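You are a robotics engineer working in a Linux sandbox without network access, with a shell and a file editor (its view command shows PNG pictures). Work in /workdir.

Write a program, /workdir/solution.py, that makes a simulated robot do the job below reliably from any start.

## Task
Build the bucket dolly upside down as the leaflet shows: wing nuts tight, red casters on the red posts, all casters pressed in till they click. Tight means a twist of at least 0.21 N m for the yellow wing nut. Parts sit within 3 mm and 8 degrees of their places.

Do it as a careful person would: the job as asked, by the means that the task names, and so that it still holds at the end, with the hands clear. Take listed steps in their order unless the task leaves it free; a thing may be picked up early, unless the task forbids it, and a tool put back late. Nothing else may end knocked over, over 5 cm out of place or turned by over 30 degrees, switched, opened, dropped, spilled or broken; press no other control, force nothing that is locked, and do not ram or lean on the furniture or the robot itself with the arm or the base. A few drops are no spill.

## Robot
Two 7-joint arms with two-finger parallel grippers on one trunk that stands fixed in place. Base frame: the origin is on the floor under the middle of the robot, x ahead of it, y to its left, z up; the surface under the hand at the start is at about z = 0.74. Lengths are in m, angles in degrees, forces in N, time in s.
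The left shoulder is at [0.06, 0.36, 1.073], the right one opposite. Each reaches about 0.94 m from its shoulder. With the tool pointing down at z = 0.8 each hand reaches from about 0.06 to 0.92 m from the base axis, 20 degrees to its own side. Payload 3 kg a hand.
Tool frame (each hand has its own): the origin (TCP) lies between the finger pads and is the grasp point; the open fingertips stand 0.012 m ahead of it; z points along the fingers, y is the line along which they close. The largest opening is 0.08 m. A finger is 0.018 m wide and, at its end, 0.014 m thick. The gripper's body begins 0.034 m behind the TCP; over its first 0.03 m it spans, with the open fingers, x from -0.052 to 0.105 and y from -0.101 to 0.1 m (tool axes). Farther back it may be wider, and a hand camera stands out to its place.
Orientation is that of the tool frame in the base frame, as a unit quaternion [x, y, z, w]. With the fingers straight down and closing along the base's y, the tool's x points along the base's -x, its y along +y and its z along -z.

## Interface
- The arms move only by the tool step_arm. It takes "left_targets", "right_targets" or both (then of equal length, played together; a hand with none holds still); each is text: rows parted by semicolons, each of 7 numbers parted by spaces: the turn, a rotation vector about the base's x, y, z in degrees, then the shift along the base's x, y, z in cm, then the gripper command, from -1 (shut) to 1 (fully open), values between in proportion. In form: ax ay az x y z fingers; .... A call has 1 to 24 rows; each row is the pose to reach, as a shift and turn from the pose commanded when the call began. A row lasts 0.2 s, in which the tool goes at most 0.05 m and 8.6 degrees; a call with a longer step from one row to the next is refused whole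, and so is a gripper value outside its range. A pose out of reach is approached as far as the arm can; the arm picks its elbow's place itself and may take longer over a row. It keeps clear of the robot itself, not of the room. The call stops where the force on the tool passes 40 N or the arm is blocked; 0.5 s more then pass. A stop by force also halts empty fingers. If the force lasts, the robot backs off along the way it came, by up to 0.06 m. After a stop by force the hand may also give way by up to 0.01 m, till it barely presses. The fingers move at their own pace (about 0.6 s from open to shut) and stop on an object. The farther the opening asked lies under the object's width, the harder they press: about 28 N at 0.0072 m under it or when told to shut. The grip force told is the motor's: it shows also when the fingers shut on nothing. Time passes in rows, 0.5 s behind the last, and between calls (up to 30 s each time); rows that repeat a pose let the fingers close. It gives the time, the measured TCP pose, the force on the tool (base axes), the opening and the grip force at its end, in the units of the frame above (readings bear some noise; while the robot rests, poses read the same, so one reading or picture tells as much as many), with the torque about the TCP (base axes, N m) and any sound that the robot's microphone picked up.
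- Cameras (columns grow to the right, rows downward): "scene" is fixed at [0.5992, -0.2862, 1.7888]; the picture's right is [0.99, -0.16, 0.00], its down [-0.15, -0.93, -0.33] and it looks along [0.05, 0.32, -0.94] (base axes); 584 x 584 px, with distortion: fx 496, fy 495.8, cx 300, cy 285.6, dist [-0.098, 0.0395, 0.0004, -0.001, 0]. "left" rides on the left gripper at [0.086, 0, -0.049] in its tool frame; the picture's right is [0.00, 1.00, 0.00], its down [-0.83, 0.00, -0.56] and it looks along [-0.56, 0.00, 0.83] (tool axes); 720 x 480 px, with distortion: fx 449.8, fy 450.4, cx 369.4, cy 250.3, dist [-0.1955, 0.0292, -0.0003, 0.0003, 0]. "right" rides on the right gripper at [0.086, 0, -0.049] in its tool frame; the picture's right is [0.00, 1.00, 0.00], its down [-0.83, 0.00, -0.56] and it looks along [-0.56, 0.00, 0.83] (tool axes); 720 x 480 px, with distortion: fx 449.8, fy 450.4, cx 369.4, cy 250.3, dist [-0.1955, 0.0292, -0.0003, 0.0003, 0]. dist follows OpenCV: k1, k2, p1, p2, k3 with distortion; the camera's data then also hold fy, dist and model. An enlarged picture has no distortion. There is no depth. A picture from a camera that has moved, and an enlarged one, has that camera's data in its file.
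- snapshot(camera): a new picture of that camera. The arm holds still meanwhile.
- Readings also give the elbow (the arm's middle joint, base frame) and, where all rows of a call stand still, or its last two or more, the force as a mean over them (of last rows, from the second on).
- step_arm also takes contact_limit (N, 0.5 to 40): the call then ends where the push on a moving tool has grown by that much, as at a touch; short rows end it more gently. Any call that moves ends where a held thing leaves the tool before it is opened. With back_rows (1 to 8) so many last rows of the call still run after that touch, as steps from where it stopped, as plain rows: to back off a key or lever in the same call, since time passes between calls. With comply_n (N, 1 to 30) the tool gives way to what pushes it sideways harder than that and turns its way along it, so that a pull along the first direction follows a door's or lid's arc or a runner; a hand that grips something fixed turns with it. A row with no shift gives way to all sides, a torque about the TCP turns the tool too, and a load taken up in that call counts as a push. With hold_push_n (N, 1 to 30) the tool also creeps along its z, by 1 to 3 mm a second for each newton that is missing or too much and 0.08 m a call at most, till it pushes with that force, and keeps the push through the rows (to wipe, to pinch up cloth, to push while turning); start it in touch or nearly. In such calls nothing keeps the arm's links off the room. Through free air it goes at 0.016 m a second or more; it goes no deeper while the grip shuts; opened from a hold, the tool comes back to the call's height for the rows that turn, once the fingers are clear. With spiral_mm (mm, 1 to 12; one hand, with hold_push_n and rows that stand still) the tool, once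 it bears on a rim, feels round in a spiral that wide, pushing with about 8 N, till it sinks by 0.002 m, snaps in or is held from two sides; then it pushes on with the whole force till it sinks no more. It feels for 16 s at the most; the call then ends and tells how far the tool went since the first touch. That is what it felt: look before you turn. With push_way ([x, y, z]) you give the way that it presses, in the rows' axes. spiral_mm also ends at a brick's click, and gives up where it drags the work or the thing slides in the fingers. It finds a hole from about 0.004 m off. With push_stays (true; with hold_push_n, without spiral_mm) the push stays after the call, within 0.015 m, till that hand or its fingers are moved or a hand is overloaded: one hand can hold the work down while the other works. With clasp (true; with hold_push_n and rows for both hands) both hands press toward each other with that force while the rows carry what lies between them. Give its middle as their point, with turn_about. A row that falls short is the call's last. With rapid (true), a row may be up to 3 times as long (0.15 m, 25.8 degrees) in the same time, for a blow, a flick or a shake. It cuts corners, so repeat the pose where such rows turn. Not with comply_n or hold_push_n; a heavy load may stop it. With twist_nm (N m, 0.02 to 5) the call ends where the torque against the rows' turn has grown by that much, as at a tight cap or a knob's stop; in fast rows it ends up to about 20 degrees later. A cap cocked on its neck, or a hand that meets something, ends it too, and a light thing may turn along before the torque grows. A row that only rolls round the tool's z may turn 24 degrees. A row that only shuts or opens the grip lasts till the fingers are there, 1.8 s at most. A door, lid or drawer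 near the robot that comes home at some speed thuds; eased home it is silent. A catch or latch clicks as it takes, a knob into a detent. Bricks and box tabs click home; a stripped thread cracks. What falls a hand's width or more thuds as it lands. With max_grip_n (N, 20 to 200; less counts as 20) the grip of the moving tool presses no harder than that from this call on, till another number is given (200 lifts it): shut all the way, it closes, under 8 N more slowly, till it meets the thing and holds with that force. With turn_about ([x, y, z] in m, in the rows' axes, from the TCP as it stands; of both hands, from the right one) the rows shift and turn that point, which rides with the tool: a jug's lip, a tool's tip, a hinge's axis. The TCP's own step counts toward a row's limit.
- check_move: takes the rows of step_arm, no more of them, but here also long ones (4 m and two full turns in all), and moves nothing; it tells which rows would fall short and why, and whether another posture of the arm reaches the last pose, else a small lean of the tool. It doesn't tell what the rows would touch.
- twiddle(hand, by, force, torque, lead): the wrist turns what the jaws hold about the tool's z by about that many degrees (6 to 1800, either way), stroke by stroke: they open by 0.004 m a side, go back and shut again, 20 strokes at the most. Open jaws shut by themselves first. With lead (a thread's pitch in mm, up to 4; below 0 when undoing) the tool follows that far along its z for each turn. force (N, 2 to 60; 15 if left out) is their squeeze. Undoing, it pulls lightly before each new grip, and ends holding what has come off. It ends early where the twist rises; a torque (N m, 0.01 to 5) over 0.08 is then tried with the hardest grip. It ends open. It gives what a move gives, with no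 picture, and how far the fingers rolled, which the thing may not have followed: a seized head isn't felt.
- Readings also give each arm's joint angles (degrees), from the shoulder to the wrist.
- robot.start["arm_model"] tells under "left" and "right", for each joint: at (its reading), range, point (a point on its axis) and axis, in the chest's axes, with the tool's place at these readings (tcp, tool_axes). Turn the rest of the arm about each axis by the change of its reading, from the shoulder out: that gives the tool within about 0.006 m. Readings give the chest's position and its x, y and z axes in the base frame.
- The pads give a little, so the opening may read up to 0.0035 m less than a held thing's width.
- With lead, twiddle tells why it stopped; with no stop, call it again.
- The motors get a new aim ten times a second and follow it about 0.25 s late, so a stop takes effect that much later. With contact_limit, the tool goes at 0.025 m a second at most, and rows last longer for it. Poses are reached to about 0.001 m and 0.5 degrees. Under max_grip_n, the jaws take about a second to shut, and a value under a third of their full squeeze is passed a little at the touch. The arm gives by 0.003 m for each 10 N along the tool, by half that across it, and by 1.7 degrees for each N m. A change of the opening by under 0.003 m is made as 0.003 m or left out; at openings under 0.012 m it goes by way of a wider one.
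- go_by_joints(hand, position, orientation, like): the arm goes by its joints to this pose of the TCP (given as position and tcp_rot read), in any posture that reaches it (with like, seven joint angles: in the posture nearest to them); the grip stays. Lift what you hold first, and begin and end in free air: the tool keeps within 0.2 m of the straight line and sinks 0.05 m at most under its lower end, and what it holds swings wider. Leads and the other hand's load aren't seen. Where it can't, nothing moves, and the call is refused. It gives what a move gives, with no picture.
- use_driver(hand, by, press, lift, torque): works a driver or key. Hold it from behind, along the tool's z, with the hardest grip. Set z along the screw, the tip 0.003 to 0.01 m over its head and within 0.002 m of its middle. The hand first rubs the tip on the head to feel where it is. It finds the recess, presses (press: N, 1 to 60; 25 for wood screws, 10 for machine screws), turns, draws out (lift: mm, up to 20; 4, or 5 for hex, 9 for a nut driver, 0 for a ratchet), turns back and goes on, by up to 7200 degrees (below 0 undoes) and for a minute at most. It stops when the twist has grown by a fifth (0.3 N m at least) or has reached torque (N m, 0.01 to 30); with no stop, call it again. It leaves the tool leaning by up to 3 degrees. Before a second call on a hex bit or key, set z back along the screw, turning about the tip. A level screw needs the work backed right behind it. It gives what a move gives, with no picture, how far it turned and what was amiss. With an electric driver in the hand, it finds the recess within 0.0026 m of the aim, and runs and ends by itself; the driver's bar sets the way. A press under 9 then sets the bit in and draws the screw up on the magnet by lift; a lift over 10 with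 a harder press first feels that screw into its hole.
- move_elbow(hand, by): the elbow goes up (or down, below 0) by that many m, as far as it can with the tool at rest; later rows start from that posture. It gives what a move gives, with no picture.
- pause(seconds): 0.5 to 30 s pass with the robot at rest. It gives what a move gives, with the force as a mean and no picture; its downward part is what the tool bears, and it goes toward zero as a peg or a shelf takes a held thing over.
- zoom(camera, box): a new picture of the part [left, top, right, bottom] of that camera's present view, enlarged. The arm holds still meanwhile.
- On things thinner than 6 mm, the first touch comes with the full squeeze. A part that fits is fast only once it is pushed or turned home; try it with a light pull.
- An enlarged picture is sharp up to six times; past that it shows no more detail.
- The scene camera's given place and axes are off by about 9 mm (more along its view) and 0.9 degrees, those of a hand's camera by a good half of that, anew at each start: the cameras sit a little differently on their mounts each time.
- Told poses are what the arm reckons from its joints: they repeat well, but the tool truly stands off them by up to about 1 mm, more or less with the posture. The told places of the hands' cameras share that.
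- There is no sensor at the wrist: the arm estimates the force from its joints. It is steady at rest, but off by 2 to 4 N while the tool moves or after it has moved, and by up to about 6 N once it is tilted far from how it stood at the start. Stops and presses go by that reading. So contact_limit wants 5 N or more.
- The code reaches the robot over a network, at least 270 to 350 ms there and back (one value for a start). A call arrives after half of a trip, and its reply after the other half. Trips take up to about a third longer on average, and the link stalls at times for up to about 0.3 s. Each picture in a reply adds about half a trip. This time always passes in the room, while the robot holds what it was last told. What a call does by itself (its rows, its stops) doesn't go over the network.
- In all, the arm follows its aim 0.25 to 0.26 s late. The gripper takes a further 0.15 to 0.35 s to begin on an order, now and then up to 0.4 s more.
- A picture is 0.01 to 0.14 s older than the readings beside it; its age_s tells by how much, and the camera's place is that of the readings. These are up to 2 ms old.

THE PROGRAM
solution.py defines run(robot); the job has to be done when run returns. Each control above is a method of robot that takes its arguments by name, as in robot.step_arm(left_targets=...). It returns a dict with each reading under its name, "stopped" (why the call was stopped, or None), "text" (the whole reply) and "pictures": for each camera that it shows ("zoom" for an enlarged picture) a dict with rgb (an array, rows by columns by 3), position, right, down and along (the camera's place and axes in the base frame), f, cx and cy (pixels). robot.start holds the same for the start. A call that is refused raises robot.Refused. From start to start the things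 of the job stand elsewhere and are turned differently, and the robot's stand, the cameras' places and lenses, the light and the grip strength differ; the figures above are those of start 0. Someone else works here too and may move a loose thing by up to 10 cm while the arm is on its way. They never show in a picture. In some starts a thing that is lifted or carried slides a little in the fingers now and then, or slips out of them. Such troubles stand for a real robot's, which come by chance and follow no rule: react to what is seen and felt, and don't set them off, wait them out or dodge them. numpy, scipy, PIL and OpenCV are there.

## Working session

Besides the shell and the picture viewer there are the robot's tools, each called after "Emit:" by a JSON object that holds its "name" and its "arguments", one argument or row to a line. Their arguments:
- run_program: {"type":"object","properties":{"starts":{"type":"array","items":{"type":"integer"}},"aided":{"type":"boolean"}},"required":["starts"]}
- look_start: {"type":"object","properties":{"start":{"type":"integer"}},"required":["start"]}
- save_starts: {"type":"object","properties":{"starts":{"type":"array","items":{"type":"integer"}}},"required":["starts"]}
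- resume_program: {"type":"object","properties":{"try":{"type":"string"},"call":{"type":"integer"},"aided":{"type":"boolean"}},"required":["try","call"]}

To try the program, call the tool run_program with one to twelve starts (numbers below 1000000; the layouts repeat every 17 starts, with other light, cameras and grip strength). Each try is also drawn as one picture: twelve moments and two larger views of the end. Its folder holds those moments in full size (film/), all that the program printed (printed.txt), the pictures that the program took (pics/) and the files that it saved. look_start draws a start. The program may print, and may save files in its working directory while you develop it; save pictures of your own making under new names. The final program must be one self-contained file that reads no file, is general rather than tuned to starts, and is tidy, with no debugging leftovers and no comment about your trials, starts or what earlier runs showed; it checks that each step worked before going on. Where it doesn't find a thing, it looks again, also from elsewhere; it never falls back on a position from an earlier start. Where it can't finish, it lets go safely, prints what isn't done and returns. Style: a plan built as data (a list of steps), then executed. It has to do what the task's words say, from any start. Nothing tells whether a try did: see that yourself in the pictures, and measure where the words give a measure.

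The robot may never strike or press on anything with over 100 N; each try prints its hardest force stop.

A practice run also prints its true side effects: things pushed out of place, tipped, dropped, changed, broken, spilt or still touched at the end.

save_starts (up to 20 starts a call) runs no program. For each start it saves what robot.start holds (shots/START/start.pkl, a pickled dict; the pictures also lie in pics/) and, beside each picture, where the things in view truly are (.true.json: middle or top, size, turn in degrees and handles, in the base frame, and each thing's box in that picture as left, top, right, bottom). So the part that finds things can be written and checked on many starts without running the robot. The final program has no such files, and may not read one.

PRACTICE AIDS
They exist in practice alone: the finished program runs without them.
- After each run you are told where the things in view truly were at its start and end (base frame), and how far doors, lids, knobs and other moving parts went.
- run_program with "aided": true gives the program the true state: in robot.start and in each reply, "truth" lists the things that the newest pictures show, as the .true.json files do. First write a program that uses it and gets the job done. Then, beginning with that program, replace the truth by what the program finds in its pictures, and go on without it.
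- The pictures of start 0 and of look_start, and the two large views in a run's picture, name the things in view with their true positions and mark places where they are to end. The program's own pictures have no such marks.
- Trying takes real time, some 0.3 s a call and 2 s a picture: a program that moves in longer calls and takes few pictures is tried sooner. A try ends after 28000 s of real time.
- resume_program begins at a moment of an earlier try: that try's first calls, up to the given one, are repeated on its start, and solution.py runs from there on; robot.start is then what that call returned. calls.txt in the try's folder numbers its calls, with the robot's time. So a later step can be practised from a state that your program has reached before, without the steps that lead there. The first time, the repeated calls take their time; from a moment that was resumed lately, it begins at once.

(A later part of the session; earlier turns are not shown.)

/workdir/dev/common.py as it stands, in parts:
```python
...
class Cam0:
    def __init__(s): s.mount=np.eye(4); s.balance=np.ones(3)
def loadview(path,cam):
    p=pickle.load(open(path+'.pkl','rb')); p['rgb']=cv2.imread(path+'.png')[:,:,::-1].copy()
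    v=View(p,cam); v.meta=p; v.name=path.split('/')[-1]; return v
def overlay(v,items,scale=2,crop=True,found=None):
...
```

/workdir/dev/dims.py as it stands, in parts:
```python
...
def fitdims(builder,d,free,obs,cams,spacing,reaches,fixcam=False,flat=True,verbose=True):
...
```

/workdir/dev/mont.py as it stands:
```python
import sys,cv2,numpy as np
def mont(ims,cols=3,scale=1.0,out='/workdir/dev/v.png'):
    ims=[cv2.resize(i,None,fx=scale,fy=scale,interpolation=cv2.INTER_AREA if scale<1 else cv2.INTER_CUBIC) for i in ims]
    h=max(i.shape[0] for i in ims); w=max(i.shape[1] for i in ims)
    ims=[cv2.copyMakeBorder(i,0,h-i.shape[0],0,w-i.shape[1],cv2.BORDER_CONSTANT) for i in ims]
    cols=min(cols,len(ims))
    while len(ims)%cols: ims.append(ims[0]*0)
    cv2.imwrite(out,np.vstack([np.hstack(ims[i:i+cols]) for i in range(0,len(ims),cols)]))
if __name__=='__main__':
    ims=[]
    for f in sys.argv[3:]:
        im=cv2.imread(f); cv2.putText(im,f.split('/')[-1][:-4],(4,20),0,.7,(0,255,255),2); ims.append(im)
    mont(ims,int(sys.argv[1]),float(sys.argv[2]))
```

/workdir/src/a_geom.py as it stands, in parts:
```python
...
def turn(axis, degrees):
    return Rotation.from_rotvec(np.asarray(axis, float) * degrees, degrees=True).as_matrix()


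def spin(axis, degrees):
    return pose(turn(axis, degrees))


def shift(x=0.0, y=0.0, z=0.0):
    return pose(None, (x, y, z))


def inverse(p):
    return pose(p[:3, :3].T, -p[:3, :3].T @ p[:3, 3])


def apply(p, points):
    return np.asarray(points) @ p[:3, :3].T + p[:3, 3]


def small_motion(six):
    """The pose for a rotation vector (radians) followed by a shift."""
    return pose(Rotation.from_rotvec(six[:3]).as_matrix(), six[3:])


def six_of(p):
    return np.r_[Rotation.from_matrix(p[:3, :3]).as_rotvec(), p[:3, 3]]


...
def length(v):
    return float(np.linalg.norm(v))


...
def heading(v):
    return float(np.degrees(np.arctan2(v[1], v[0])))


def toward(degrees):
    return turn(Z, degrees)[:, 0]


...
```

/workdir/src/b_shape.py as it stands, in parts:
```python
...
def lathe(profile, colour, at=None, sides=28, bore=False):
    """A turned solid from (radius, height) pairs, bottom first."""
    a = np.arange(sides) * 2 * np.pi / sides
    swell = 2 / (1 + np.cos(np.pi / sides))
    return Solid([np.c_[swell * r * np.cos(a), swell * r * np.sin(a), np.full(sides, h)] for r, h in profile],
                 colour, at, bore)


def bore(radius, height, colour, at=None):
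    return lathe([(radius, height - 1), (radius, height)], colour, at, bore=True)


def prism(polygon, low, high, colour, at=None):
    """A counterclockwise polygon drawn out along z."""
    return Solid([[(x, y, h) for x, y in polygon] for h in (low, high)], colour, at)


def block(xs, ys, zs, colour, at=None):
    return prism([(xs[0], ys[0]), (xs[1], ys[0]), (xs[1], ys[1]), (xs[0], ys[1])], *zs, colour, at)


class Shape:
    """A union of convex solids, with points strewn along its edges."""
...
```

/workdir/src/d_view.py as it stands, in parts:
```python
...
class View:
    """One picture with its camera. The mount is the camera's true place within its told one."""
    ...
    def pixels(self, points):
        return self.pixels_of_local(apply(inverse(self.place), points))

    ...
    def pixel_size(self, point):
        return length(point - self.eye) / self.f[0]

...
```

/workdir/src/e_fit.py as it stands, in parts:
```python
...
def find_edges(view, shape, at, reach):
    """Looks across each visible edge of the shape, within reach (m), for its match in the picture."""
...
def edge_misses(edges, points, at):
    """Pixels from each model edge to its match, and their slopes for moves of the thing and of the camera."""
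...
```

View /workdir/dev/v.png

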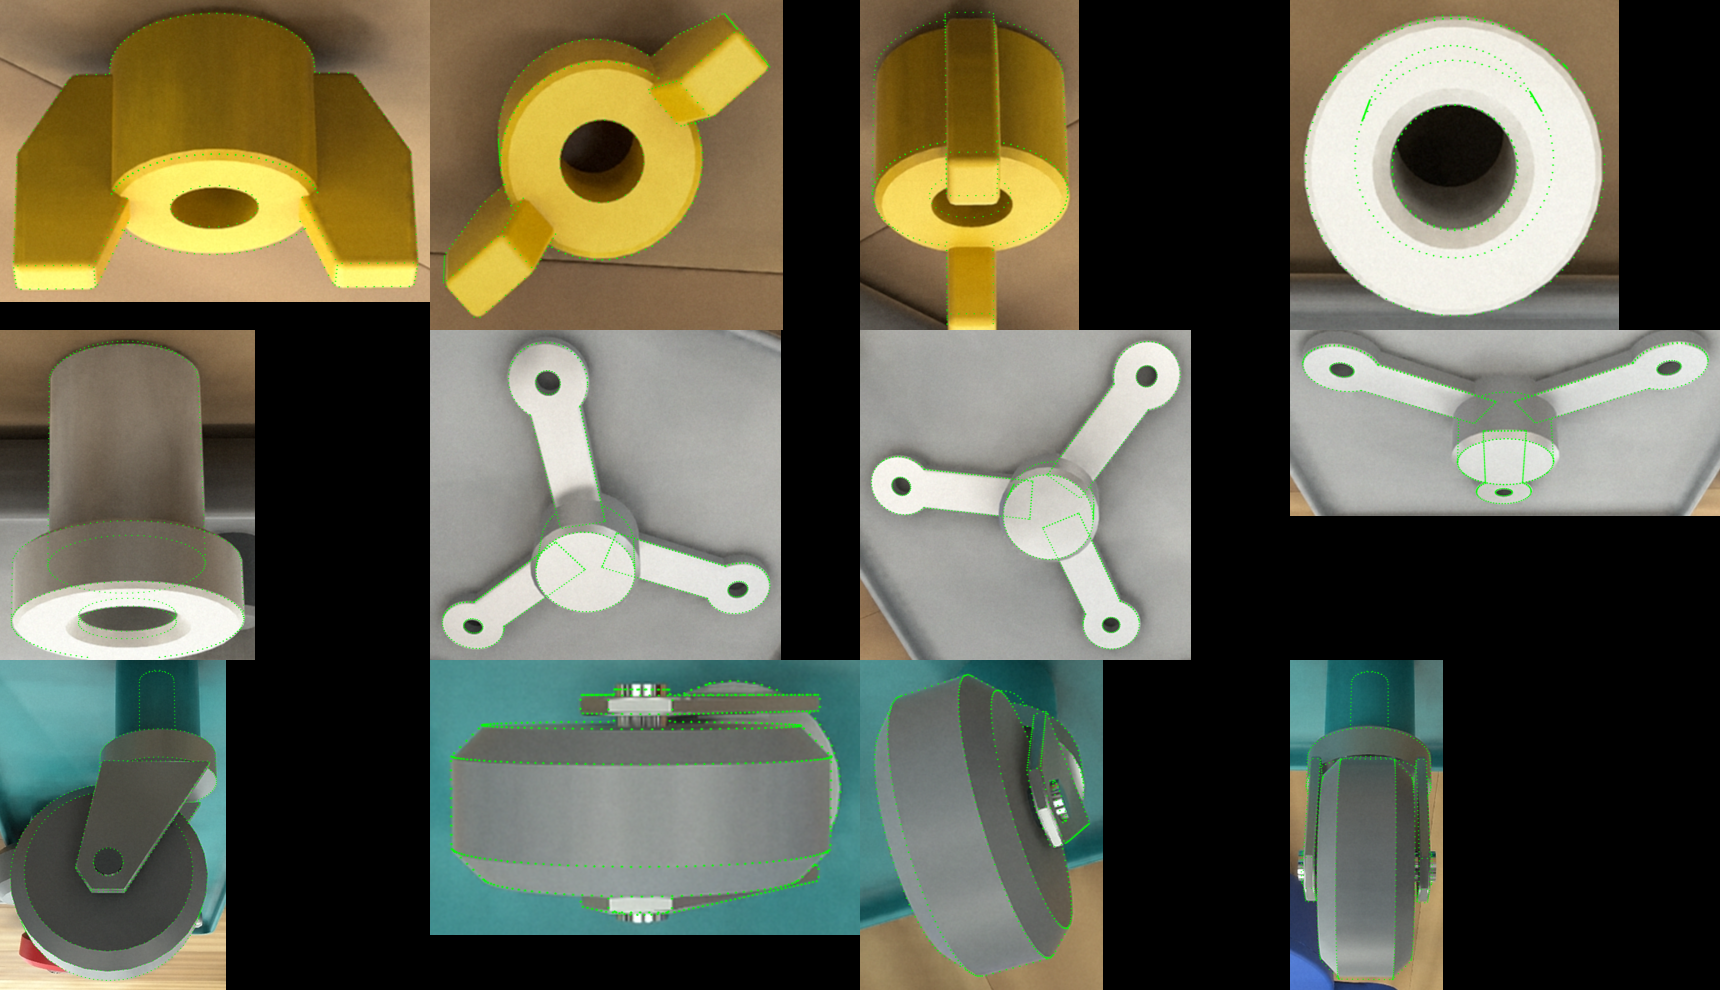

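```bash
cd /workdir; cat > src/c_parts.py <<'E'

# ---------------------------------------------------------------- the kit (sizes in mm; z is each part's axis)

DECK = 36 * MM
POST_TOP = 66 * MM
STUD_TOP = 54.7 * MM
BRACE_ARM = 5 * MM
SOCKET_BODY = 25 * MM
SOCKET_HEIGHT = 32 * MM
STEM = 27 * MM
WHEEL = np.array([13, 0, 36.2]) * MM
POSTS = [shift(*135 * MM * toward(90 + 72 * k)) for k in range(5)]
POST_COLOURS = ("blue", "blue", "red", "red", "blue")
STUDS = [shift(*58 * MM * toward(90 + 120 * k)) for k in range(3)]


def base_shape():
    solids = [lathe([(116.4, 0), (116.4, 35.8)], "blue", sides=60)]
    for k, (at, colour) in enumerate(zip(POSTS, POST_COLOURS)):
        solids += [lathe([(16.8, 35.8), (16.8, 66)], colour, at, 24), bore(9.5, 64.9, colour, at),
                   lathe([(18.9, 28.6), (18.9, 35.8)], "blue", at, 20),
                   block((108, 135), (-18.9, 18.9), (28.6, 35.8), "blue", spin(Z, 90 + 72 * k))]
    solids += [lathe([(2.4, 35.8), (2.4, 54), (1.8, 54.6)], "grey", at, 12) for at in STUDS]
    return Shape(solids, 3)


def brace_shape():
    solids = [lathe([(16, 0), (16, 21.6), (14.7, 23)], "grey")]
    for k, at in enumerate(STUDS):
        solids += [block((8, 58), (-7.7, 7.7), (0, 5), "grey", spin(Z, 90 + 120 * k)),
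                   lathe([(11.6, 0), (11.6, 5)], "grey", at, 24), bore(3.6, 5, "grey", at)]
    return Shape(solids, 2)


def nut_shape():
    wing = [(6.5, 1.7), (10.9, 1.7), (15, 8.7), (15, 18.3), (9, 18.3), (6.5, 12.3)]
    solids = [lathe([(8, 0), (8, 12.2)], "yellow"), bore(3.35, 12.3, "yellow")]
    return Shape(solids + [prism(wing, -1.95, 1.95, "yellow", spin(Z, a) @ spin(X, 90)) for a in (0, 180)], 1)


def socket_shape():
    return Shape([lathe([(8.3, 0), (9, 0.8), (9, 25)], "white"), lathe([(13, 25), (13, 31.8)], "white"),
                  bore(5.5, 30.9, "white")], 1.3)


def caster_shape(colour):
    axle = shift(*WHEEL) @ spin(X, 90)
    plate = [(-12.8, 8.2), (15, 8.2), (21, 37.1), (17.1, 42.9), (8.9, 42.9), (5.2, 37.1)]
    return Shape([lathe([(3.6, -27), (5, -25.5), (5, 0)], "grey", sides=14), lathe([(16, 0), (16, 8.2)], "grey"),
                  lathe([(21, -10), (25, -6), (25, 6), (21, 10)], colour, axle, 32),
                  lathe([(3.6, -15), (3.6, 15)], "grey", axle, 10),
                  prism(plate, 11.6, 14, "grey", spin(X, 90)), prism(plate, -14, -11.6, "grey", spin(X, 90))], 2)


SHAPES = {"base": base_shape(), "brace": brace_shape(), "nut": nut_shape(), "socket": socket_shape(),
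          "red caster": caster_shape("red"), "grey caster": caster_shape("grey")}

E
cat >> src/e_fit.py <<'E'

def spread(turn_degrees, shift_mm):
    """How far a pose may be off, per axis of its own frame."""
    return np.r_[np.radians(turn_degrees) * np.ones(3), np.asarray(shift_mm) * MM * np.ones(3)]


FREE = spread(60, 50)
UPRIGHT = spread((0.02, 0.02, 60), 50)
ARM_ERROR = spread(0.06, 0.3)
MOUNT_ERROR = spread(0.6, 7)


def fit(shape, at, views, reaches, doubt=FREE, calibrate=None):
    """Moves the shape onto the edges in the views; with calibrate, that camera's mount is fitted too."""
    expected = at
    for reach in reaches:
        matches = [e for e in (find_edges(v, shape, at, reach * MM) for v in views) if e is not None]
        for _ in range(2):
            prior = np.r_[doubt, MOUNT_ERROR] ** -2.0
            normal = np.diag(prior)
            pull = -prior * np.r_[six_of(inverse(expected) @ at), six_of(calibrate.mount) if calibrate else np.zeros(6)]
            for edges in matches:
                miss, by_thing, by_camera = edge_misses(edges, shape.points[edges.index], at)
                scale = max(0.8, 0.35 * reach * MM / edges.view.pixel_size(at[:3, 3]))
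                weight = edges.weight[:, 0] / (1 + (miss / scale) ** 2) ** 2 / (2 * scale) ** 2
                slopes = np.c_[by_thing, by_camera * (edges.view.camera is calibrate), by_camera]
                h, g = slopes.T @ (slopes * weight[:, None]), slopes.T @ (weight * miss)
                gain = h[:12, 12:] @ np.linalg.inv(h[12:, 12:] + np.diag(edges.view.camera.shake ** -2.0))
                normal += h[:12, :12] - gain @ h[12:, :12]
                pull += g[:12] - gain @ g[12:]
            step = np.linalg.solve(normal, pull)
            at = at @ small_motion(step[:6])
            if calibrate:
                calibrate.mount = calibrate.mount @ small_motion(step[6:])
    return at


def match_quality(shape, at, views, tolerance=0.6):
    """The share of the shape's visible edges that the pictures show within the tolerance (mm)."""
    met = seen = 0.0
    for view in views:
        size = view.pixel_size(at[:3, 3])
        limit = max(0.9, tolerance * MM / size)
        edges = find_edges(view, shape, at, 2 * limit * size)
        if edges is not None:
            miss = edge_misses(edges, shape.points[edges.index], at)[0]
            met += np.sum(np.minimum(2 * edges.weight[:, 0], edges.weight[:, 1]) * np.exp(-0.5 * (miss / limit) ** 2))
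            seen += edges.weight[:, 1].sum()
    return met / seen if seen > 15 else 0.0

E
python3 - <<'E'
import re
s=open('/workdir/dev/common.py').read()
s=s.replace("s.balance=np.ones(3)","s.balance=np.ones(3); s.shake=ARM_ERROR")
open('/workdir/dev/common.py','w').write(s)
E
cat > dev/mini2.py <<'E'

import time,pickle
def log(*a): open('log.txt','a').write(' '.join(str(x) for x in a)+'\n')
np.set_printoptions(precision=4,suppress=True,linewidth=200)
def tool(yaw=0,pitch=0,roll=0):
    return turn(Z,yaw)@turn(Y,-pitch)@turn(X,roll)@np.diag([-1.,1,-1])
CAM=pose(np.array([[0,1,0],[-.8269,0,-.5623],[-.5623,0,.8269]]).T,[.086,0,-.049])
class Cam0:
    def __init__(s): s.mount=np.eye(4); s.balance=np.ones(3); s.shake=ARM_ERROR
class H:
    def __init__(s,robot,h,st):
        s.r=robot; s.h=h; s.st=st; s.cam=Cam0(); s.g=1.0 if st[h+'_gripper_force']<5 else -1.0
        if s.g>0: s.g=min(1,st[h+'_width']/.04-1)
    def call(s,name,**k):
        t=time.time(); r=getattr(s.r,name)(**k); s.st.update(r); s.rep=r; s.dt=time.time()-t; s.st['n']=s.st.get('n',0)+1
        if name not in('zoom','snapshot','check_move'):
            L=s.st; h=s.h
            extra=[l for l in r['text'].split('\n') if not l.startswith(('left_','right_','chest','time_s','left joints','right joints'))]
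            kk={a:b for a,b in k.items() if 'targets' not in a and a!='hand'}
            log(f"#{L['n']} {h[0]} {name[:5]}{kk} t={L['time_s']} real={s.dt:.0f} p={L[h+'_position']} F={L[h+'_ft_force']} Tz={L[h+'_ft_torque'][2]} w={L[h+'_width']} g={L[h+'_gripper_force']} {r['stopped'] or ''} {extra or ''}")
        return r
    @property
    def pose(s): return pose(Rotation.from_quat(s.st[s.h+'_tcp_rot']).as_matrix(),s.st[s.h+'_position'])
    def rows(s,rows,**k):
        return s.call('step_arm',**{s.h+'_targets':';'.join(' '.join(f'{v:.4f}' for v in r) for r in rows)},**k)
    def move(s,T,g=None,step=.045,**k):
        T0=s.pose
        if g is not None: s.g=g
        rv=Rotation.from_matrix(T[:3,:3]@T0[:3,:3].T).as_rotvec(degrees=True); d=T[:3,3]-T0[:3,3]
        return s.rel(d,rv,step,**k)
    def rel(s,d,rv=np.zeros(3),step=.045,**k):
        d=np.array(d,float); rv=np.array(rv,float)
        n=int(max(1,np.ceil(length(d)/step),np.ceil(length(rv)/8.3))); done=0
        while done<n:
            m=min(24,n-done); r=s.rows([[*(rv*i/n),*(d*100*i/n),s.g] for i in range(1,m+1)],**k); done+=m
            if r['stopped']: break
        return r
    def hold(s,n,**k): return s.rows([[0,0,0,0,0,0,s.g]]*n,**k)
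    def grip(s,g,**k): s.g=g; return s.hold(1,**k)
    def aim(s,tgt,dist,yaw,pitch):
        R=tool(yaw,pitch); return s.move(pose(R,np.array(tgt)-dist*(R@CAM[:3,2])-R@CAM[:3,3]))
    def look(s,name,box=None):
        r=s.call('zoom',camera=s.h,box=box) if box else s.call('snapshot',camera=s.h)
        p=dict(r['pictures']['zoom' if box else s.h]); v=View(p,s.cam); v.tool=s.pose
        p.update(pose=s.pose,truth=r.get('truth'),hand=s.h,width=s.st[s.h+'_width'],mount=s.cam.mount)
        cv2.imwrite(name+'.png',p.pop('rgb')[:,:,::-1]); pickle.dump(p,open(name+'.pkl','wb')); return v
    def scene(s,name,tgt,half=50):
        c=s.st['scene0']; u,v=View(c,Cam0()).pixels(np.array(tgt))
        r=s.call('zoom',camera='scene',box=[int(np.clip(x,0,584)) for x in(u-half,v-half,u+half,v+half)]); cv2.imwrite(name+'.png',r['pictures']['zoom']['rgb'][:,:,::-1])
def things(st,name): return [t for t in st['truth'] if name in t['name']]
def tr(st,name,near=None):
    T=things(st,name)
    if near is not None: T=sorted(T,key=lambda t:length(np.array(t['centre'])[:2]-np.array(near)[:2]))[:1]
    log('   truth',[(t['name'],t['centre'],t['yaw'],t['tilt'],t['foot_top_z']) for t in T]); return T
def basepose(t): return pose(turn(Z,t['yaw']),[*t['centre'][:2],.74])@shift(0,-.0128,0)
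def desc(T): return f"{(T[:3,3]*1000).round(2)} yaw {heading(T[:3,0]):.2f} zaxis {T[:3,2].round(3)}"
def setup(robot):
    st=dict(robot.start); st['scene0']=robot.start['pictures'].get('scene') or robot.snapshot(camera='scene')['pictures']['scene']
    return st,H(robot,'left',st),H(robot,'right',st)
E
cat > dev/e3.py <<'E'
def run(robot):
    st,L,R=setup(robot); S=SHAPES
    B=basepose(things(st,'dolly')[0]); c=B[:3,3]+[0,0,.05]
    R.move(pose(tool(),[.45,-.5,1.05]))
    vs=[]
    for i,(yaw,pitch,d) in enumerate([(0,0,.3),(-70,0,.3),(-40,25,.33),(-130,0,.3)]):
        L.aim(c,d,yaw,pitch); vs.append(L.look(f'lb{i}'))
    B=fit(S['base'],B,vs,[12,12,10,8,6,4,2,1.5],UPRIGHT,L.cam); log('base',desc(B),match_quality(S['base'],B,vs),six_of(L.cam.mount))
    t=tr(st,'brace')[0]; P=pose(turn(Z,t['yaw']),[*t['centre'][:2],.744])@shift(0,-.0145,0)
    L.move(pose(tool(-30),P[:3,3]+[0,0,.25])); L.move(pose(tool(-30),P[:3,3]+[0,0,.13]))
    v=L.look('br0'); P=fit(S['brace'],P,[v],[4,3,2,1],spread((.02,.02,10),(5,5,.5))); log('brace',desc(P),match_quality(S['brace'],P,[v]))
    L.move(pose(tool(-30),P[:3,3]+[0,0,.02]),g=.4); L.grip(-1); G=inverse(L.pose)@P
    L.rel([0,0,.1])
    goal=B@shift(0,0,STUD_TOP+.006)
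    T=goal@inverse(G); L.move(shift(0,0,.05)@T); L.move(T)
    for k in range(2):
        v=L.look(f'br{k+1}',[130,160,610,480]); P=fit(S['brace'],L.pose@G,[v],[3,2,1,1],spread(2,2)); B2=fit(S['base'],B,[v],[2,1.5,1],spread((.01,.01,.2),(1,1,.2)))
        log('held',desc(P),match_quality(S['brace'],P,[v]),'base',desc(B2),'rel',desc(inverse(B2)@P)); G=inverse(L.pose)@P
        if k==0: L.move(B2@shift(0,0,STUD_TOP+.003)@inverse(G))
    L.rel([0,0,-.025],step=.004,contact_limit=6); L.look('br3',[130,160,610,480]); tr(st,'brace')
    L.grip(.4); L.rel([0,0,.1]); L.look('br4'); tr(st,'brace'); tr(st,'dolly')
    t=tr(st,'nut',[.718,.164])[0]; P=pose(turn(Z,t['yaw']),[*t['centre'][:2],t['foot_top_z'][0]])
    Rn=tool(t['yaw']-90)
    L.move(pose(Rn,P[:3,3]+[0,0,.14])); L.move(pose(Rn,P[:3,3]+[0,0,.07]),g=.2)
    v=L.look('n0',[250,160,490,320]); P=fit(S['nut'],P,[v],[3,2,1,.7],spread((.02,.02,10),(5,5,.5))); log('nut',desc(P),match_quality(S['nut'],P,[v]))
    L.move(pose(tool(heading(P[:3,0])-90),P[:3,3]+[0,0,.019])); L.grip(-1); G=inverse(L.pose)@P; L.rel([0,0,.1])
    stud=B@STUDS[2]; log(stud[:3,3]); T=pose(L.pose[:3,:3],stud[:3,3]+[0,0,STUD_TOP+.006+.019]); L.move(shift(0,0,.05)@T); L.move(T)
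    for k in range(2):
        v=L.look(f'n{k+1}',[190,240,550,480]); P=fit(S['nut'],L.pose@G,[v],[3,2,1,.7],spread(2,2)); B2=fit(S['base'],B,[v],[2,1.5,1],spread((.01,.01,.05),(1,1,.2)))
        e=(B2@STUDS[2])[:3,3]+[0,0,STUD_TOP+.003]-P[:3,3]
        log('held',desc(P),match_quality(S['nut'],P,[v]),'G',desc(inverse(L.pose)@P),'base',desc(B2),'err',e*1000); G=inverse(L.pose)@P
        if k==0: L.rel(e)
    L.rel([0,0,-.02],step=.003,contact_limit=5); L.look('n3',[190,240,550,480]); tr(st,'nut',stud[:3,3])
    L.call('twiddle',hand='left',by=720,lead=1.0,torque=.25); L.look('n4',[190,240,550,480]); tr(st,'nut',stud[:3,3]); tr(st,'dolly'); log(L.st['left_joint angles'])
E
cat src/[a-e]_*.py dev/mini2.py dev/e3.py > solution.py
```

```text
(no output)
```

Emit:
{"name": "run_program", "arguments": {
  "starts": [1],
  "aided": true
}}

```text
start 1: the program ran to its end; ended at 109 s after 40 calls; force stops 0; side effects: none; picture: runs/005_start1/film.png
truly, at the start (base frame, m): dolly base middle [0.686, -0.046, 0.773], turned -91.0 degrees; three-armed brace middle [0.824, 0.211, 0.755], turned -92.0 degrees; white caster socket middle [0.757, 0.339, 0.756], turned 113.0 degrees; white caster socket middle [0.6, 0.268, 0.76], turned -158.0 degrees; white caster socket middle [0.613, 0.168, 0.76], turned -92.0 degrees; white caster socket middle [0.562, 0.336, 0.756], turned -92.0 degrees; white caster socket middle [0.622, 0.338, 0.756], turned 16.0 degrees; yellow wing nut middle [0.726, 0.287, 0.753], turned 0.0 degrees; yellow wing nut middle [0.735, 0.242, 0.753], turned -167.0 degrees; yellow wing nut middle [0.718, 0.164, 0.753], turned -2.0 degrees; grey caster middle [0.603, -0.295, 0.791], turned -93.0 degrees; red caster middle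 [0.708, -0.38, 0.756], turned -144.0 degrees; grey caster middle [0.731, -0.302, 0.791], turned -93.0 degrees; grey caster middle [0.795, -0.306, 0.791], turned -93.0 degrees; red caster middle [0.859, -0.31, 0.791], turned -93.0 degrees; grey socket tray middle [0.744, 0.214, 0.748], turned -92.0 degrees
truly, at the end (base frame, m): dolly base middle [0.686, -0.045, 0.773], turned -92.0 degrees; three-armed brace middle [0.687, -0.045, 0.787], turned -92.0 degrees; white caster socket middle [0.757, 0.339, 0.756], turned 113.0 degrees; white caster socket middle [0.6, 0.268, 0.76], turned -158.0 degrees; white caster socket middle [0.613, 0.168, 0.76], turned -92.0 degrees; white caster socket middle [0.562, 0.336, 0.756], turned -92.0 degrees; white caster socket middle [0.622, 0.338, 0.756], turned 16.0 degrees; yellow wing nut middle [0.726, 0.287, 0.753], turned 0.0 degrees; yellow wing nut middle [0.735, 0.242, 0.753], turned -167.0 degrees; yellow wing nut middle [0.642, -0.093, 0.795], turned -3.0 degrees; grey caster middle [0.603, -0.295, 0.791], turned -93.0 degrees; red caster middle [0.708, -0.38, 0.756], turned -144.0 degrees; grey caster middle [0.731, -0.302, 0.791], turned -93.0 degrees; grey caster middle [0.795, -0.306, 0.791], turned -93.0 degrees; red caster middle [0.859, -0.31, 0.791], turned -93.0 degrees; teal caster tray middle [0.731, -0.299, 0.757], turned -93.0 degrees
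```

```bash
cd /workdir; d=$(ls -d runs/* | tail -1); cut -c1-420 $d/log.txt | tail -n +6; cd $d; python3 ../../dev/mont.py 4 0.6 br{1,3,4}.png n{0,1,2,3,4}.png
```

```text
base [673.08 -45.63 739.46] yaw -91.79 zaxis [-0.  0.  1.] 0.8059874940055423 [ 0.0031 -0.0032 -0.0016 -0.0022  0.0055  0.007 ]
   truth [('three-armed brace', [0.824, 0.211, 0.755], -92.0, 0, [0.744, 0.767])]
#10 l step_{} t=21.1 real=5 p=[0.8092, 0.2117, 0.9946] F=[-0.6, 0.3, 0.0] Tz=0.01 w=0.0799 g=0.1  
#11 l step_{} t=22.6 real=2 p=[0.8099, 0.2114, 0.8734] F=[0.6, 0.7, 1.4] Tz=0.12 w=0.0799 g=0.0  
brace [809.82 211.7  744.29] yaw -92.28 zaxis [ 0. -0.  1.] 0.784704561118907
#13 l step_{} t=24.7 real=1 p=[0.8098, 0.2114, 0.7647] F=[-0.7, -0.5, 1.2] Tz=0.03 w=0.056 g=0.1  
#14 l step_{} t=26.6 real=3 p=[0.8097, 0.2116, 0.7644] F=[-1.1, -0.5, 1.2] Tz=0.05 w=0.0353 g=39.0  
#15 l step_{} t=28.2 real=3 p=[0.8094, 0.2121, 0.8647] F=[-1.6, -0.9, -0.5] Tz=-0.05 w=0.0353 g=38.8  
#16 l step_{} t=30.4 real=3 p=[0.6739, -0.0457, 0.8703] F=[-0.6, -0.1, 0.4] Tz=0.04 w=0.0353 g=39.2  
#17 l step_{} t=31.6 real=2 p=[0.6723, -0.0454, 0.8202] F=[-0.9, 0.9, 0.8] Tz=0.01 w=0.0351 g=38.2  
held [672.96 -45.42 800.12] yaw -91.21 zaxis [0.013 0.017 1.   ] 0.3409360553297834 base [673.26 -45.6  739.48] yaw -91.80 zaxis [-0.  0.  1.] rel [-0.16 -0.3  60.64] yaw 0.60 zaxis [-0.018  0.012  1.   ]
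#19 l step_{} t=33.2 real=2 p=[0.6729, -0.0464, 0.8176] F=[-0.3, 0.8, 1.3] Tz=0.03 w=0.0351 g=37.6  
held [673.92 -46.45 797.24] yaw -91.49 zaxis [-0.015  0.003  1.   ] 0.36665143927710553 base [673.22 -45.58 739.47] yaw -91.75 zaxis [-0.  0.  1.] rel [ 0.85  0.73 57.77] yaw 0.26 zaxis [-0.002 -0.015  1.   ]
#21 l step_{'contact_limit': 6} t=35.1 real=2 p=[0.6725, -0.0469, 0.8156] F=[-0.2, -0.3, 1.2] Tz=0.07 w=0.0351 g=37.9 stopped in row 2 (left hand): the force on the tool changed by as much as was asked; the commanded pose now lies on the row's line, as far along as the tool got ["stopped in row 2 (left hand): the force on the tool changed by as much as was asked; the commanded pose now lies on the row's line, as far 
   truth [('three-armed brace', [0.687, -0.046, 0.807], -88.0, 1, [0.794, 0.82])]
#23 l step_{} t=37.0 real=2 p=[0.6726, -0.0467, 0.8156] F=[0.0, -0.1, 1.5] Tz=0.06 w=0.0562 g=0.2  
#24 l step_{} t=38.4 real=2 p=[0.6718, -0.0463, 0.915] F=[-0.7, -0.5, 1.0] Tz=0.06 w=0.0562 g=0.0  
   truth [('three-armed brace', [0.686, -0.045, 0.787], -91.0, 0, [0.776, 0.799])]
   truth [('dolly base', [0.686, -0.046, 0.773], -91.0, 0, [0.74, 0.806])]
   truth [('yellow wing nut', [0.718, 0.164, 0.753], -2.0, 0, [0.744, 0.763])]
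#26 l step_{} t=41.4 real=2 p=[0.7185, 0.164, 0.8847] F=[-0.8, 0.6, 0.7] Tz=-0.16 w=0.0562 g=0.0  
#27 l step_{} t=42.8 real=1 p=[0.7179, 0.1641, 0.8134] F=[-0.2, 0.8, 0.4] Tz=0.04 w=0.0481 g=0.0  
nut [718.14 163.61 743.93] yaw -2.47 zaxis [-0.  0.  1.] 0.9447373768918456
#29 l step_{} t=44.5 real=1 p=[0.7186, 0.1632, 0.7636] F=[-1.4, -1.8, 2.6] Tz=-0.01 w=0.0481 g=0.1  
#30 l step_{} t=46.0 real=1 p=[0.7184, 0.1633, 0.7634] F=[-1.1, -1.7, 2.3] Tz=0.03 w=0.0292 g=38.7  
#31 l step_{} t=47.4 real=2 p=[0.7179, 0.1636, 0.8634] F=[-0.9, -0.5, -0.5] Tz=-0.05 w=0.0292 g=38.6  
[ 0.6425 -0.0949  0.7395]
#32 l step_{} t=49.4 real=3 p=[0.6429, -0.0949, 0.8692] F=[-0.4, 0.0, 1.5] Tz=-0.06 w=0.0292 g=38.9  
#33 l step_{} t=50.6 real=2 p=[0.6429, -0.0947, 0.8192] F=[-2.4, 0.4, 0.3] Tz=0.02 w=0.0292 g=38.3  
held [642.75 -94.99 799.3 ] yaw -2.42 zaxis [-0.004  0.002  1.   ] 0.8922210456592911 G [-0.21 -0.22 19.9 ] yaw 89.90 zaxis [-0.002 -0.    -1.   ] base [673.1  -45.57 739.46] yaw -91.79 zaxis [-0.  0.  1.] err [-0.2092  0.1139 -2.1304]
#35 l step_{} t=52.2 real=2 p=[0.6422, -0.0952, 0.8173] F=[-2.4, -0.2, 0.7] Tz=-0.02 w=0.0292 g=38.5  
held [642.8  -94.93 797.52] yaw -2.00 zaxis [-0.008  0.002  1.   ] 0.8965361837214473 G [ 0.38  0.5  19.78] yaw 89.48 zaxis [-0.002 -0.004 -1.   ] base [673.09 -45.45 739.46] yaw -91.79 zaxis [-0.  0.  1.] err [-0.2701  0.1894 -0.3602]
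#37 l step_{'contact_limit': 5} t=54.7 real=4 p=[0.6424, -0.0954, 0.8073] F=[-0.9, -1.1, 1.1] Tz=0.22 w=0.0292 g=38.3 stopped in row 6 (left hand): the force on the tool changed by as much as was asked; the commanded pose now lies on the row's line, as far along as the tool got ["stopped in row 6 (left hand): the force on the tool changed by as much as was asked; the commanded pose now lies on the row's line, as far 
   truth [('yellow wing nut', [0.642, -0.094, 0.797], -2.0, 0, [0.788, 0.807])]
#39 l twidd{'by': 720, 'lead': 1.0, 'torque': 0.25} t=108.0 real=72 p=[0.6423, -0.0935, 0.805] F=[-1.1, 0.2, 0.4] Tz=0.05 w=0.0455 g=0.0  ['fingers rolled: 720.0', 'strokes: 6']
   truth [('yellow wing nut', [0.642, -0.093, 0.795], -3.0, 0, [0.786, 0.805])]
   truth [('dolly base', [0.686, -0.045, 0.773], -92.0, 0, [0.74, 0.806])]
[26.4, 54.6, 15.5, 76.4, -15.7, 50.9, -47.6]
```

View /workdir/dev/v.png

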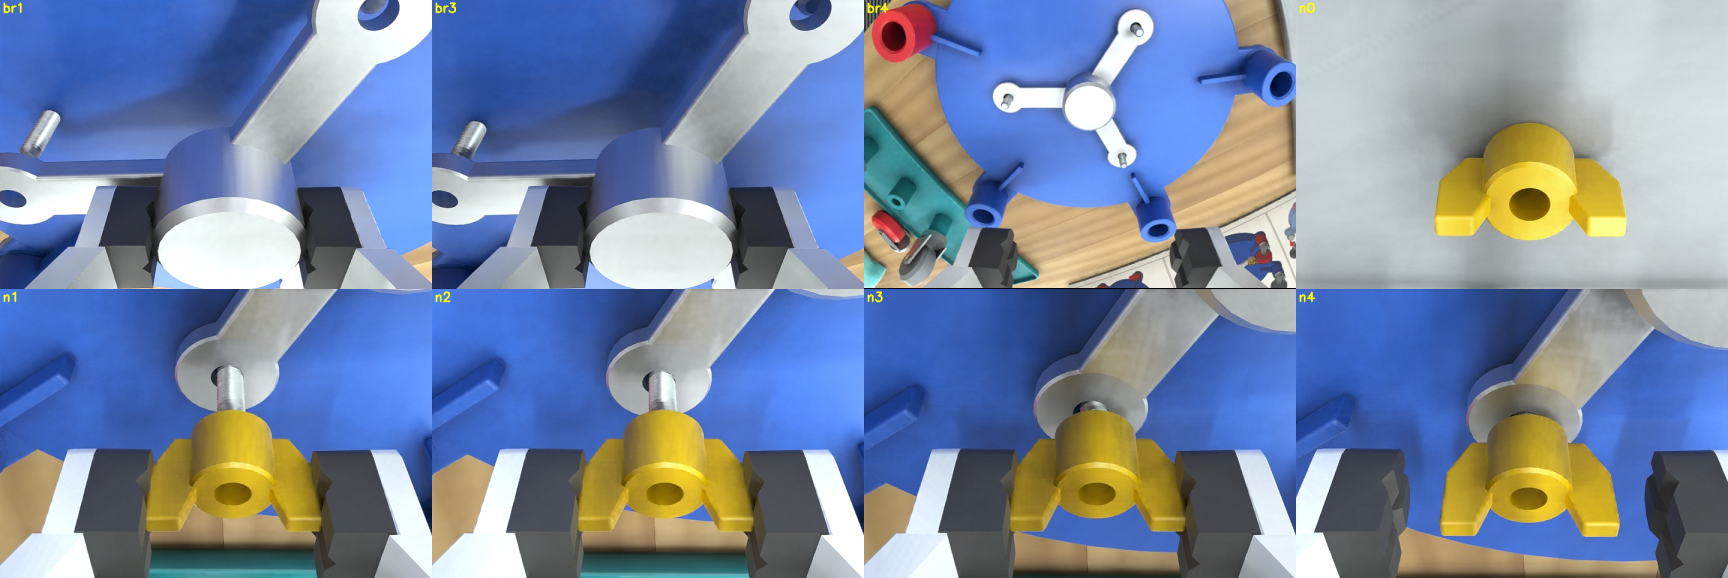

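```bash
cd /workdir/dev; cat > t1.py <<'E'
from common import *
D='/workdir/runs/005_start1/'
c=Cam0(); v=loadview(D+'br2',c); c.mount=v.meta['mount']
S=SHAPES['brace']
best=[]
for dy in (-4,0,4):
  for tx in (-4,0,4):
    P=pose(turn(Z,-91.5+dy)@turn(X,tx),[.6735,-.046,.7972])
    P=fit(S,P,[v],[5,4,3,2,1.5,1,1],spread(8,5)); best.append((match_quality(S,P,[v]),P))
print([round(b[0],2) for b in best]); q,P=max(best,key=lambda b:b[0]); print(P.round(4),heading(P[:3,0])); print((inverse(v.meta['pose'])@P).round(4))
n=loadview(D+'n4',c)
mont([overlay(v,[(S,P)],1.2,False),cv2.resize(n.rgb[:,:,::-1],None,fx=1.2,fy=1.2)],2)
E
python3 t1.py
```

```text
[np.float64(0.3), np.float64(0.3), np.float64(0.3), np.float64(0.35), np.float64(0.56), np.float64(0.56), np.float64(0.44), np.float64(0.57), np.float64(0.56)]
[[ 0.0411  0.9991  0.0069  0.6728]
 [-0.9989  0.0412 -0.0235 -0.0461]
 [-0.0238 -0.0059  0.9997  0.7968]
 [ 0.      0.      0.      1.    ]] -87.64412147243759
[[-5.422e-01 -8.400e-01 -1.840e-02  3.000e-04]
 [-8.402e-01  5.422e-01  4.100e-03 -2.000e-04]
 [ 6.500e-03  1.770e-02 -9.998e-01  2.080e-02]
 [ 0.000e+00  0.000e+00  0.000e+00  1.000e+00]]
```

View /workdir/dev/v.png

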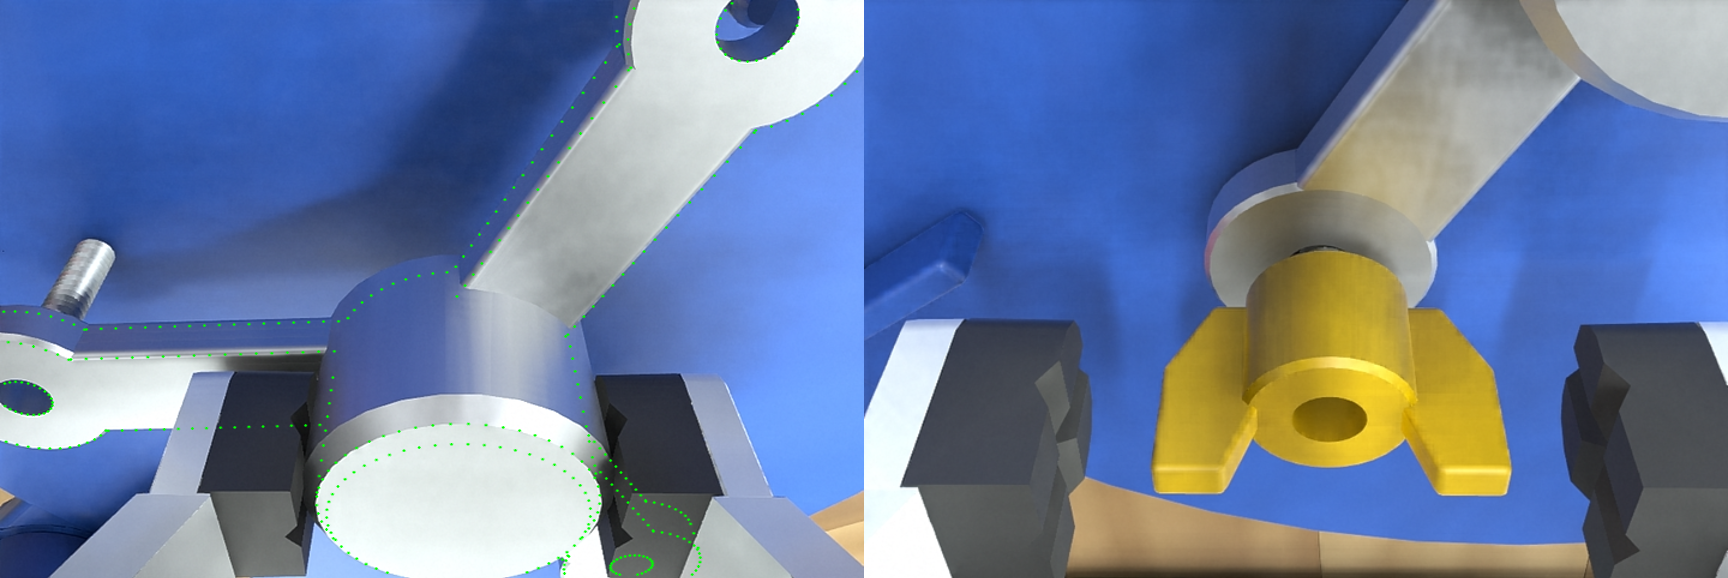

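```bash
cd /workdir/dev; export OMP_NUM_THREADS=1 OPENBLAS_NUM_THREADS=1; cat > t2.py <<'E'
from dims2 import *
cr,cl=Cam0(),Cam0(); cr.mount,cl.mount=pickle.load(open('cam0.pkl','rb')); cl.mount[2,3]+=.0011
def brace_s(d):
    S=[lathe([(d['R'],0),(d['R'],d['H']-d['c']),(d['R2'],d['H'])],'grey')]
    for k in range(3):
        a=spin(Z,90+120*k); at=a@shift(d['Rs']*MM)
        S+=[block((8,d['Rs']),(-d['w'],d['w']),(0,d['t']),'grey',a),lathe([(d['re'],0),(d['re'],d['t'])],'grey',at),bore(d['rb'],d['t'],'grey',at)]
    return S
R0=dict(R=18,H=23,c=2,R2=16,Rs=58,w=7.7,t=5.2,re=11.6,rb=3.6)
E_='/workdir/runs/005_start1/'
c=Cam0(); v=loadview(E_+'br2',c); c.mount=v.meta['mount']
P=pose(turn(Z,-87.6)@turn(X,-.3)@turn(Y,1.3),[.6728,-.0461,.7968])
obs=[[pose(turn(Z,-90.4),[.7952,.2694,.744]),[loadview(D+f'lr{i}',cl) for i in range(3)]],[P,[v]],[pose(turn(Z,-91.8),[.6731,-.0456,.7755]),[loadview(E_+n,c) for n in('br4','n1')]]]
d=fitdims(brace_s,R0,[k for k in R0 if k not in('c','H')],obs,[],1.2,[(1,0)]*3+[(.8,1)]*8,True,False)
E
python3 t2.py; python3 - <<'E'
import pickle,numpy as np,glob
from scipy.spatial.transform import Rotation as R
Ts=[]
for f in glob.glob('/workdir/runs/00[34]*/*.pkl'):
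    p=pickle.load(open(f,'rb')); t,Rt=p['pose']; A=np.array([p['right'],p['down'],p['along']]).T
    Ts.append(np.r_[Rt.T@(p['position']-t),(Rt.T@A).T.ravel()])
Ts=np.array(Ts); print(len(Ts),np.median(Ts,0).round(5),Ts.std(0).round(5))
for i in range(3):
  s=pickle.load(open(f'/workdir/shots/{i}/start.pkl','rb'))
  for h in('left','right'):
    p=s['pictures'][h]; Rt=R.from_quat(s[h+'_tcp_rot']).as_matrix(); print(i,h,(Rt.T@(p['position']-s[h+'_position'])).round(4),(Rt.T@p['along']).round(4),p['f'],p['cx'],p['cy'],p['dist'][:2])
E
cd /workdir; python3 - <<'E'
s=open('src/c_parts.py').read()
s=s.replace("[(16, 0), (16, 21.6), (14.7, 23)]","[(18, 0), (18, 21), (16, 23)]")
open('src/c_parts.py','w').write(s)
E
cat > dev/e4.py <<'E'
def run(robot):
    st,L,R=setup(robot); S=SHAPES
    L.cam.mount=small_motion(np.array([0.0031,-0.0032,-0.0016,-0.0022,0.0055,0.007]))
    B=pose(turn(Z,-91.8),[.6731,-.0456,.7395]); stud=B@STUDS[2]
    w=lambda mm: mm/40-1
    def roll(deg,dz,g,pre=[],post=[],rate=22.6,**k):
        n=int(np.ceil(abs(deg)/rate)); L.g=g
        return L.rows([[0,0,0,0,0,0,x] for x in pre]+[[0,0,deg*i/n,0,0,dz*100*i/n,g] for i in range(1,n+1)]+[[0,0,deg,0,0,dz*100,x] for x in post],**k)
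    L.grip(w(20)); roll(-90,-.00025,w(20),twist_nm=.12); tr(st,'nut',stud[:3,3])
    for k in range(12):
        roll(180,0,w(37),[w(37)],[w(20)]); L.g=w(20)
        r=roll(-180,-.0005,w(20),twist_nm=.15)
        if r['stopped']: break
    L.look('n5',[190,240,550,480]); tr(st,'nut',stud[:3,3]); tr(st,'dolly'); log(st['left_joint angles'])
    L.call('pause',seconds=.5)
    for k in range(10):
        roll(-5,0,w(20),rate=2.5); tr(st,'nut',stud[:3,3]); tr(st,'dolly')
    L.grip(w(37)); L.rel([0,0,.1])
    t=tr(st,'socket',[.613,.168])[0]; P=pose(None,[*t['centre'][:2],t['foot_top_z'][0]])
    L.move(pose(tool(0),P[:3,3]+[0,0,.16]));L.move(pose(tool(0),P[:3,3]+[0,0,.09]),g=w(40))
    v=L.look('s0',[200,130,540,360]); P=fit(S['socket'],P,[v],[3,2,1,.7],spread(.02,(5,5,.5))); log('socket',desc(P),match_quality(S['socket'],P,[v]))
    L.move(pose(tool(0),P[:3,3]+[0,0,.038])); L.grip(-1); G=inverse(L.pose)@P; L.rel([0,0,.1])
    post=B@POSTS[3]; log(post[:3,3]); T=pose(L.pose[:3,:3],post[:3,3]+[0,0,POST_TOP+.006+.038]); L.move(shift(0,0,.03)@T); L.move(T)
    v=L.look('s1',[130,160,610,480]); P=fit(S['socket'],L.pose@G,[v],[3,2,1,.7],spread((3,3,.1),2)); B2=fit(S['base'],B,[v],[3,2,1.5,1],spread((.01,.01,1),(3,3,.2)))
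    e=(B2@POSTS[3])[:3,3]+[0,0,POST_TOP+.002]-P[:3,3]
    log('held',desc(P),match_quality(S['socket'],P,[v]),'G',desc(inverse(L.pose)@P),'base',desc(B2),'err',e*1000); L.rel(e)
    L.rel([0,0,-.03],step=.003,contact_limit=6); tr(st,'socket',post[:3,3])
    for k in range(4): L.rel([0,0,-.002]); tr(st,'socket',post[:3,3]); tr(st,'dolly')
    L.look('s2',[130,160,610,480]); L.grip(w(40)); L.rel([0,0,.1]); tr(st,'socket',post[:3,3])
    L.move(pose(tool(),[.45,.45,1.05]))
    vs=[]; c=B[:3,3]+[0,0,.05]
    for i,(yaw,pitch,d) in enumerate([(0,0,.3),(70,0,.3),(40,25,.33),(130,0,.3)]):
        R.aim(c,d,yaw,pitch); vs.append(R.look(f'rb{i}'))
    B=fit(S['base'],B,vs,[12,12,10,8,6,4,2,1.5],UPRIGHT,R.cam); log('base',desc(B),match_quality(S['base'],B,vs),six_of(R.cam.mount).round(5).tolist())
    C=S['red caster']; t=tr(st,'grey caster',[.603,-.295])[0]; P=pose(turn(Z,t['yaw']),[*t['centre'][:2],.774])@shift(-.011)
    Rc=tool(t['yaw']+180); R.move(pose(Rc,P[:3,3]+[0,0,.2]),g=w(50)); R.move(pose(Rc,P[:3,3]+[0,0,.11]))
    v=R.look('c0'); C=S['grey caster']; P=fit(C,P,[v],[3,2,1,.7],spread((1,1,5),(5,5,.5))); log('caster',desc(P),match_quality(C,P,[v]))
    R.move(pose(tool(heading(P[:3,0])+180),apply(P,[.008,0,.036]))); R.grip(-1); G=inverse(R.pose)@P; R.rel([0,0,.12])
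    post=B@POSTS[3]; goal=pose(turn(Z,-90),post[:3,3]+[0,0,POST_TOP+.007+STEM+.006]); T=goal@inverse(G); R.move(shift(0,0,.03)@T); R.move(T)
    v=R.look('c1'); P=fit(C,R.pose@G,[v],[3,2,1,.7],spread(3,2)); B2=fit(S['base'],B,[v],[3,2,1.5,1],spread((.01,.01,1),(3,3,.2)))
    e=(B2@POSTS[3])[:3,3]+[0,0,POST_TOP+.007+.002]-apply(P,[0,0,-STEM])
    log('held',desc(P),match_quality(C,P,[v]),'G',desc(inverse(R.pose)@P),'base',desc(B2),'err',e*1000); R.rel(e)
    R.rel([0,0,-.033],step=.003,contact_limit=6); tr(st,'grey caster',post[:3,3])
    for k in range(8): R.rel([0,0,-.002]); tr(st,'grey caster',post[:3,3]); tr(st,'dolly')
    R.look('c2')
E
cat src/[a-e]_*.py dev/mini2.py dev/e4.py > solution.py; tail -3 runs/005_start1/calls.txt
```

```text
res [0.34 0.24 0.57 0.76 0.43 0.94]
{'R': 17.92, 'H': 23.0, 'c': 2.0, 'R2': 15.95, 'Rs': 57.93, 'w': 7.65, 't': 5.59, 're': 11.62, 'rb': 3.68}
pose [0.7952 0.2694 0.7441] -90.47
pose [ 0.6731 -0.0462  0.7959] -88.53
pose [ 0.6728 -0.0449  0.7763] -91.63
75 [ 8.6000e-02 -1.0000e-04 -4.8780e-02 -1.4000e-03  1.0000e+00  1.0000e-04
 -8.2727e-01 -1.2000e-03 -5.6180e-01 -5.6189e-01 -1.1000e-03  8.2725e-01] [4.20e-04 4.60e-04 3.90e-04 2.91e-03 4.00e-05 1.96e-03 9.80e-04 2.13e-03
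 1.44e-03 1.44e-03 2.79e-03 9.80e-04]
0 left [ 0.0864 -0.0003 -0.0485] [-5.623e-01 -6.000e-04  8.269e-01] 449.8 369.4 250.3 [-0.1955  0.0292]
0 right [ 0.0859  0.0002 -0.0489] [-0.5615 -0.0011  0.8274] 449.8 369.4 250.3 [-0.1955  0.0292]
1 left [ 0.086   0.0003 -0.0486] [-0.5629 -0.002   0.8266] 449.8 369.4 250.3 [-0.1955  0.0292]
1 right [ 0.0861  0.     -0.0489] [-0.562  -0.0029  0.8272] 449.8 369.4 250.3 [-0.1955  0.0292]
2 left [ 0.0857 -0.0003 -0.0487] [-0.5627 -0.0028  0.8266] 449.8 369.4 250.3 [-0.1955  0.0292]
2 right [ 0.0861  0.0001 -0.0487] [-0.5636 -0.0016  0.8261] 449.8 369.4 250.3 [-0.1955  0.0292]
38 55.0 s zoom
39 108.0 s twiddle
40 108.3 s zoom
```

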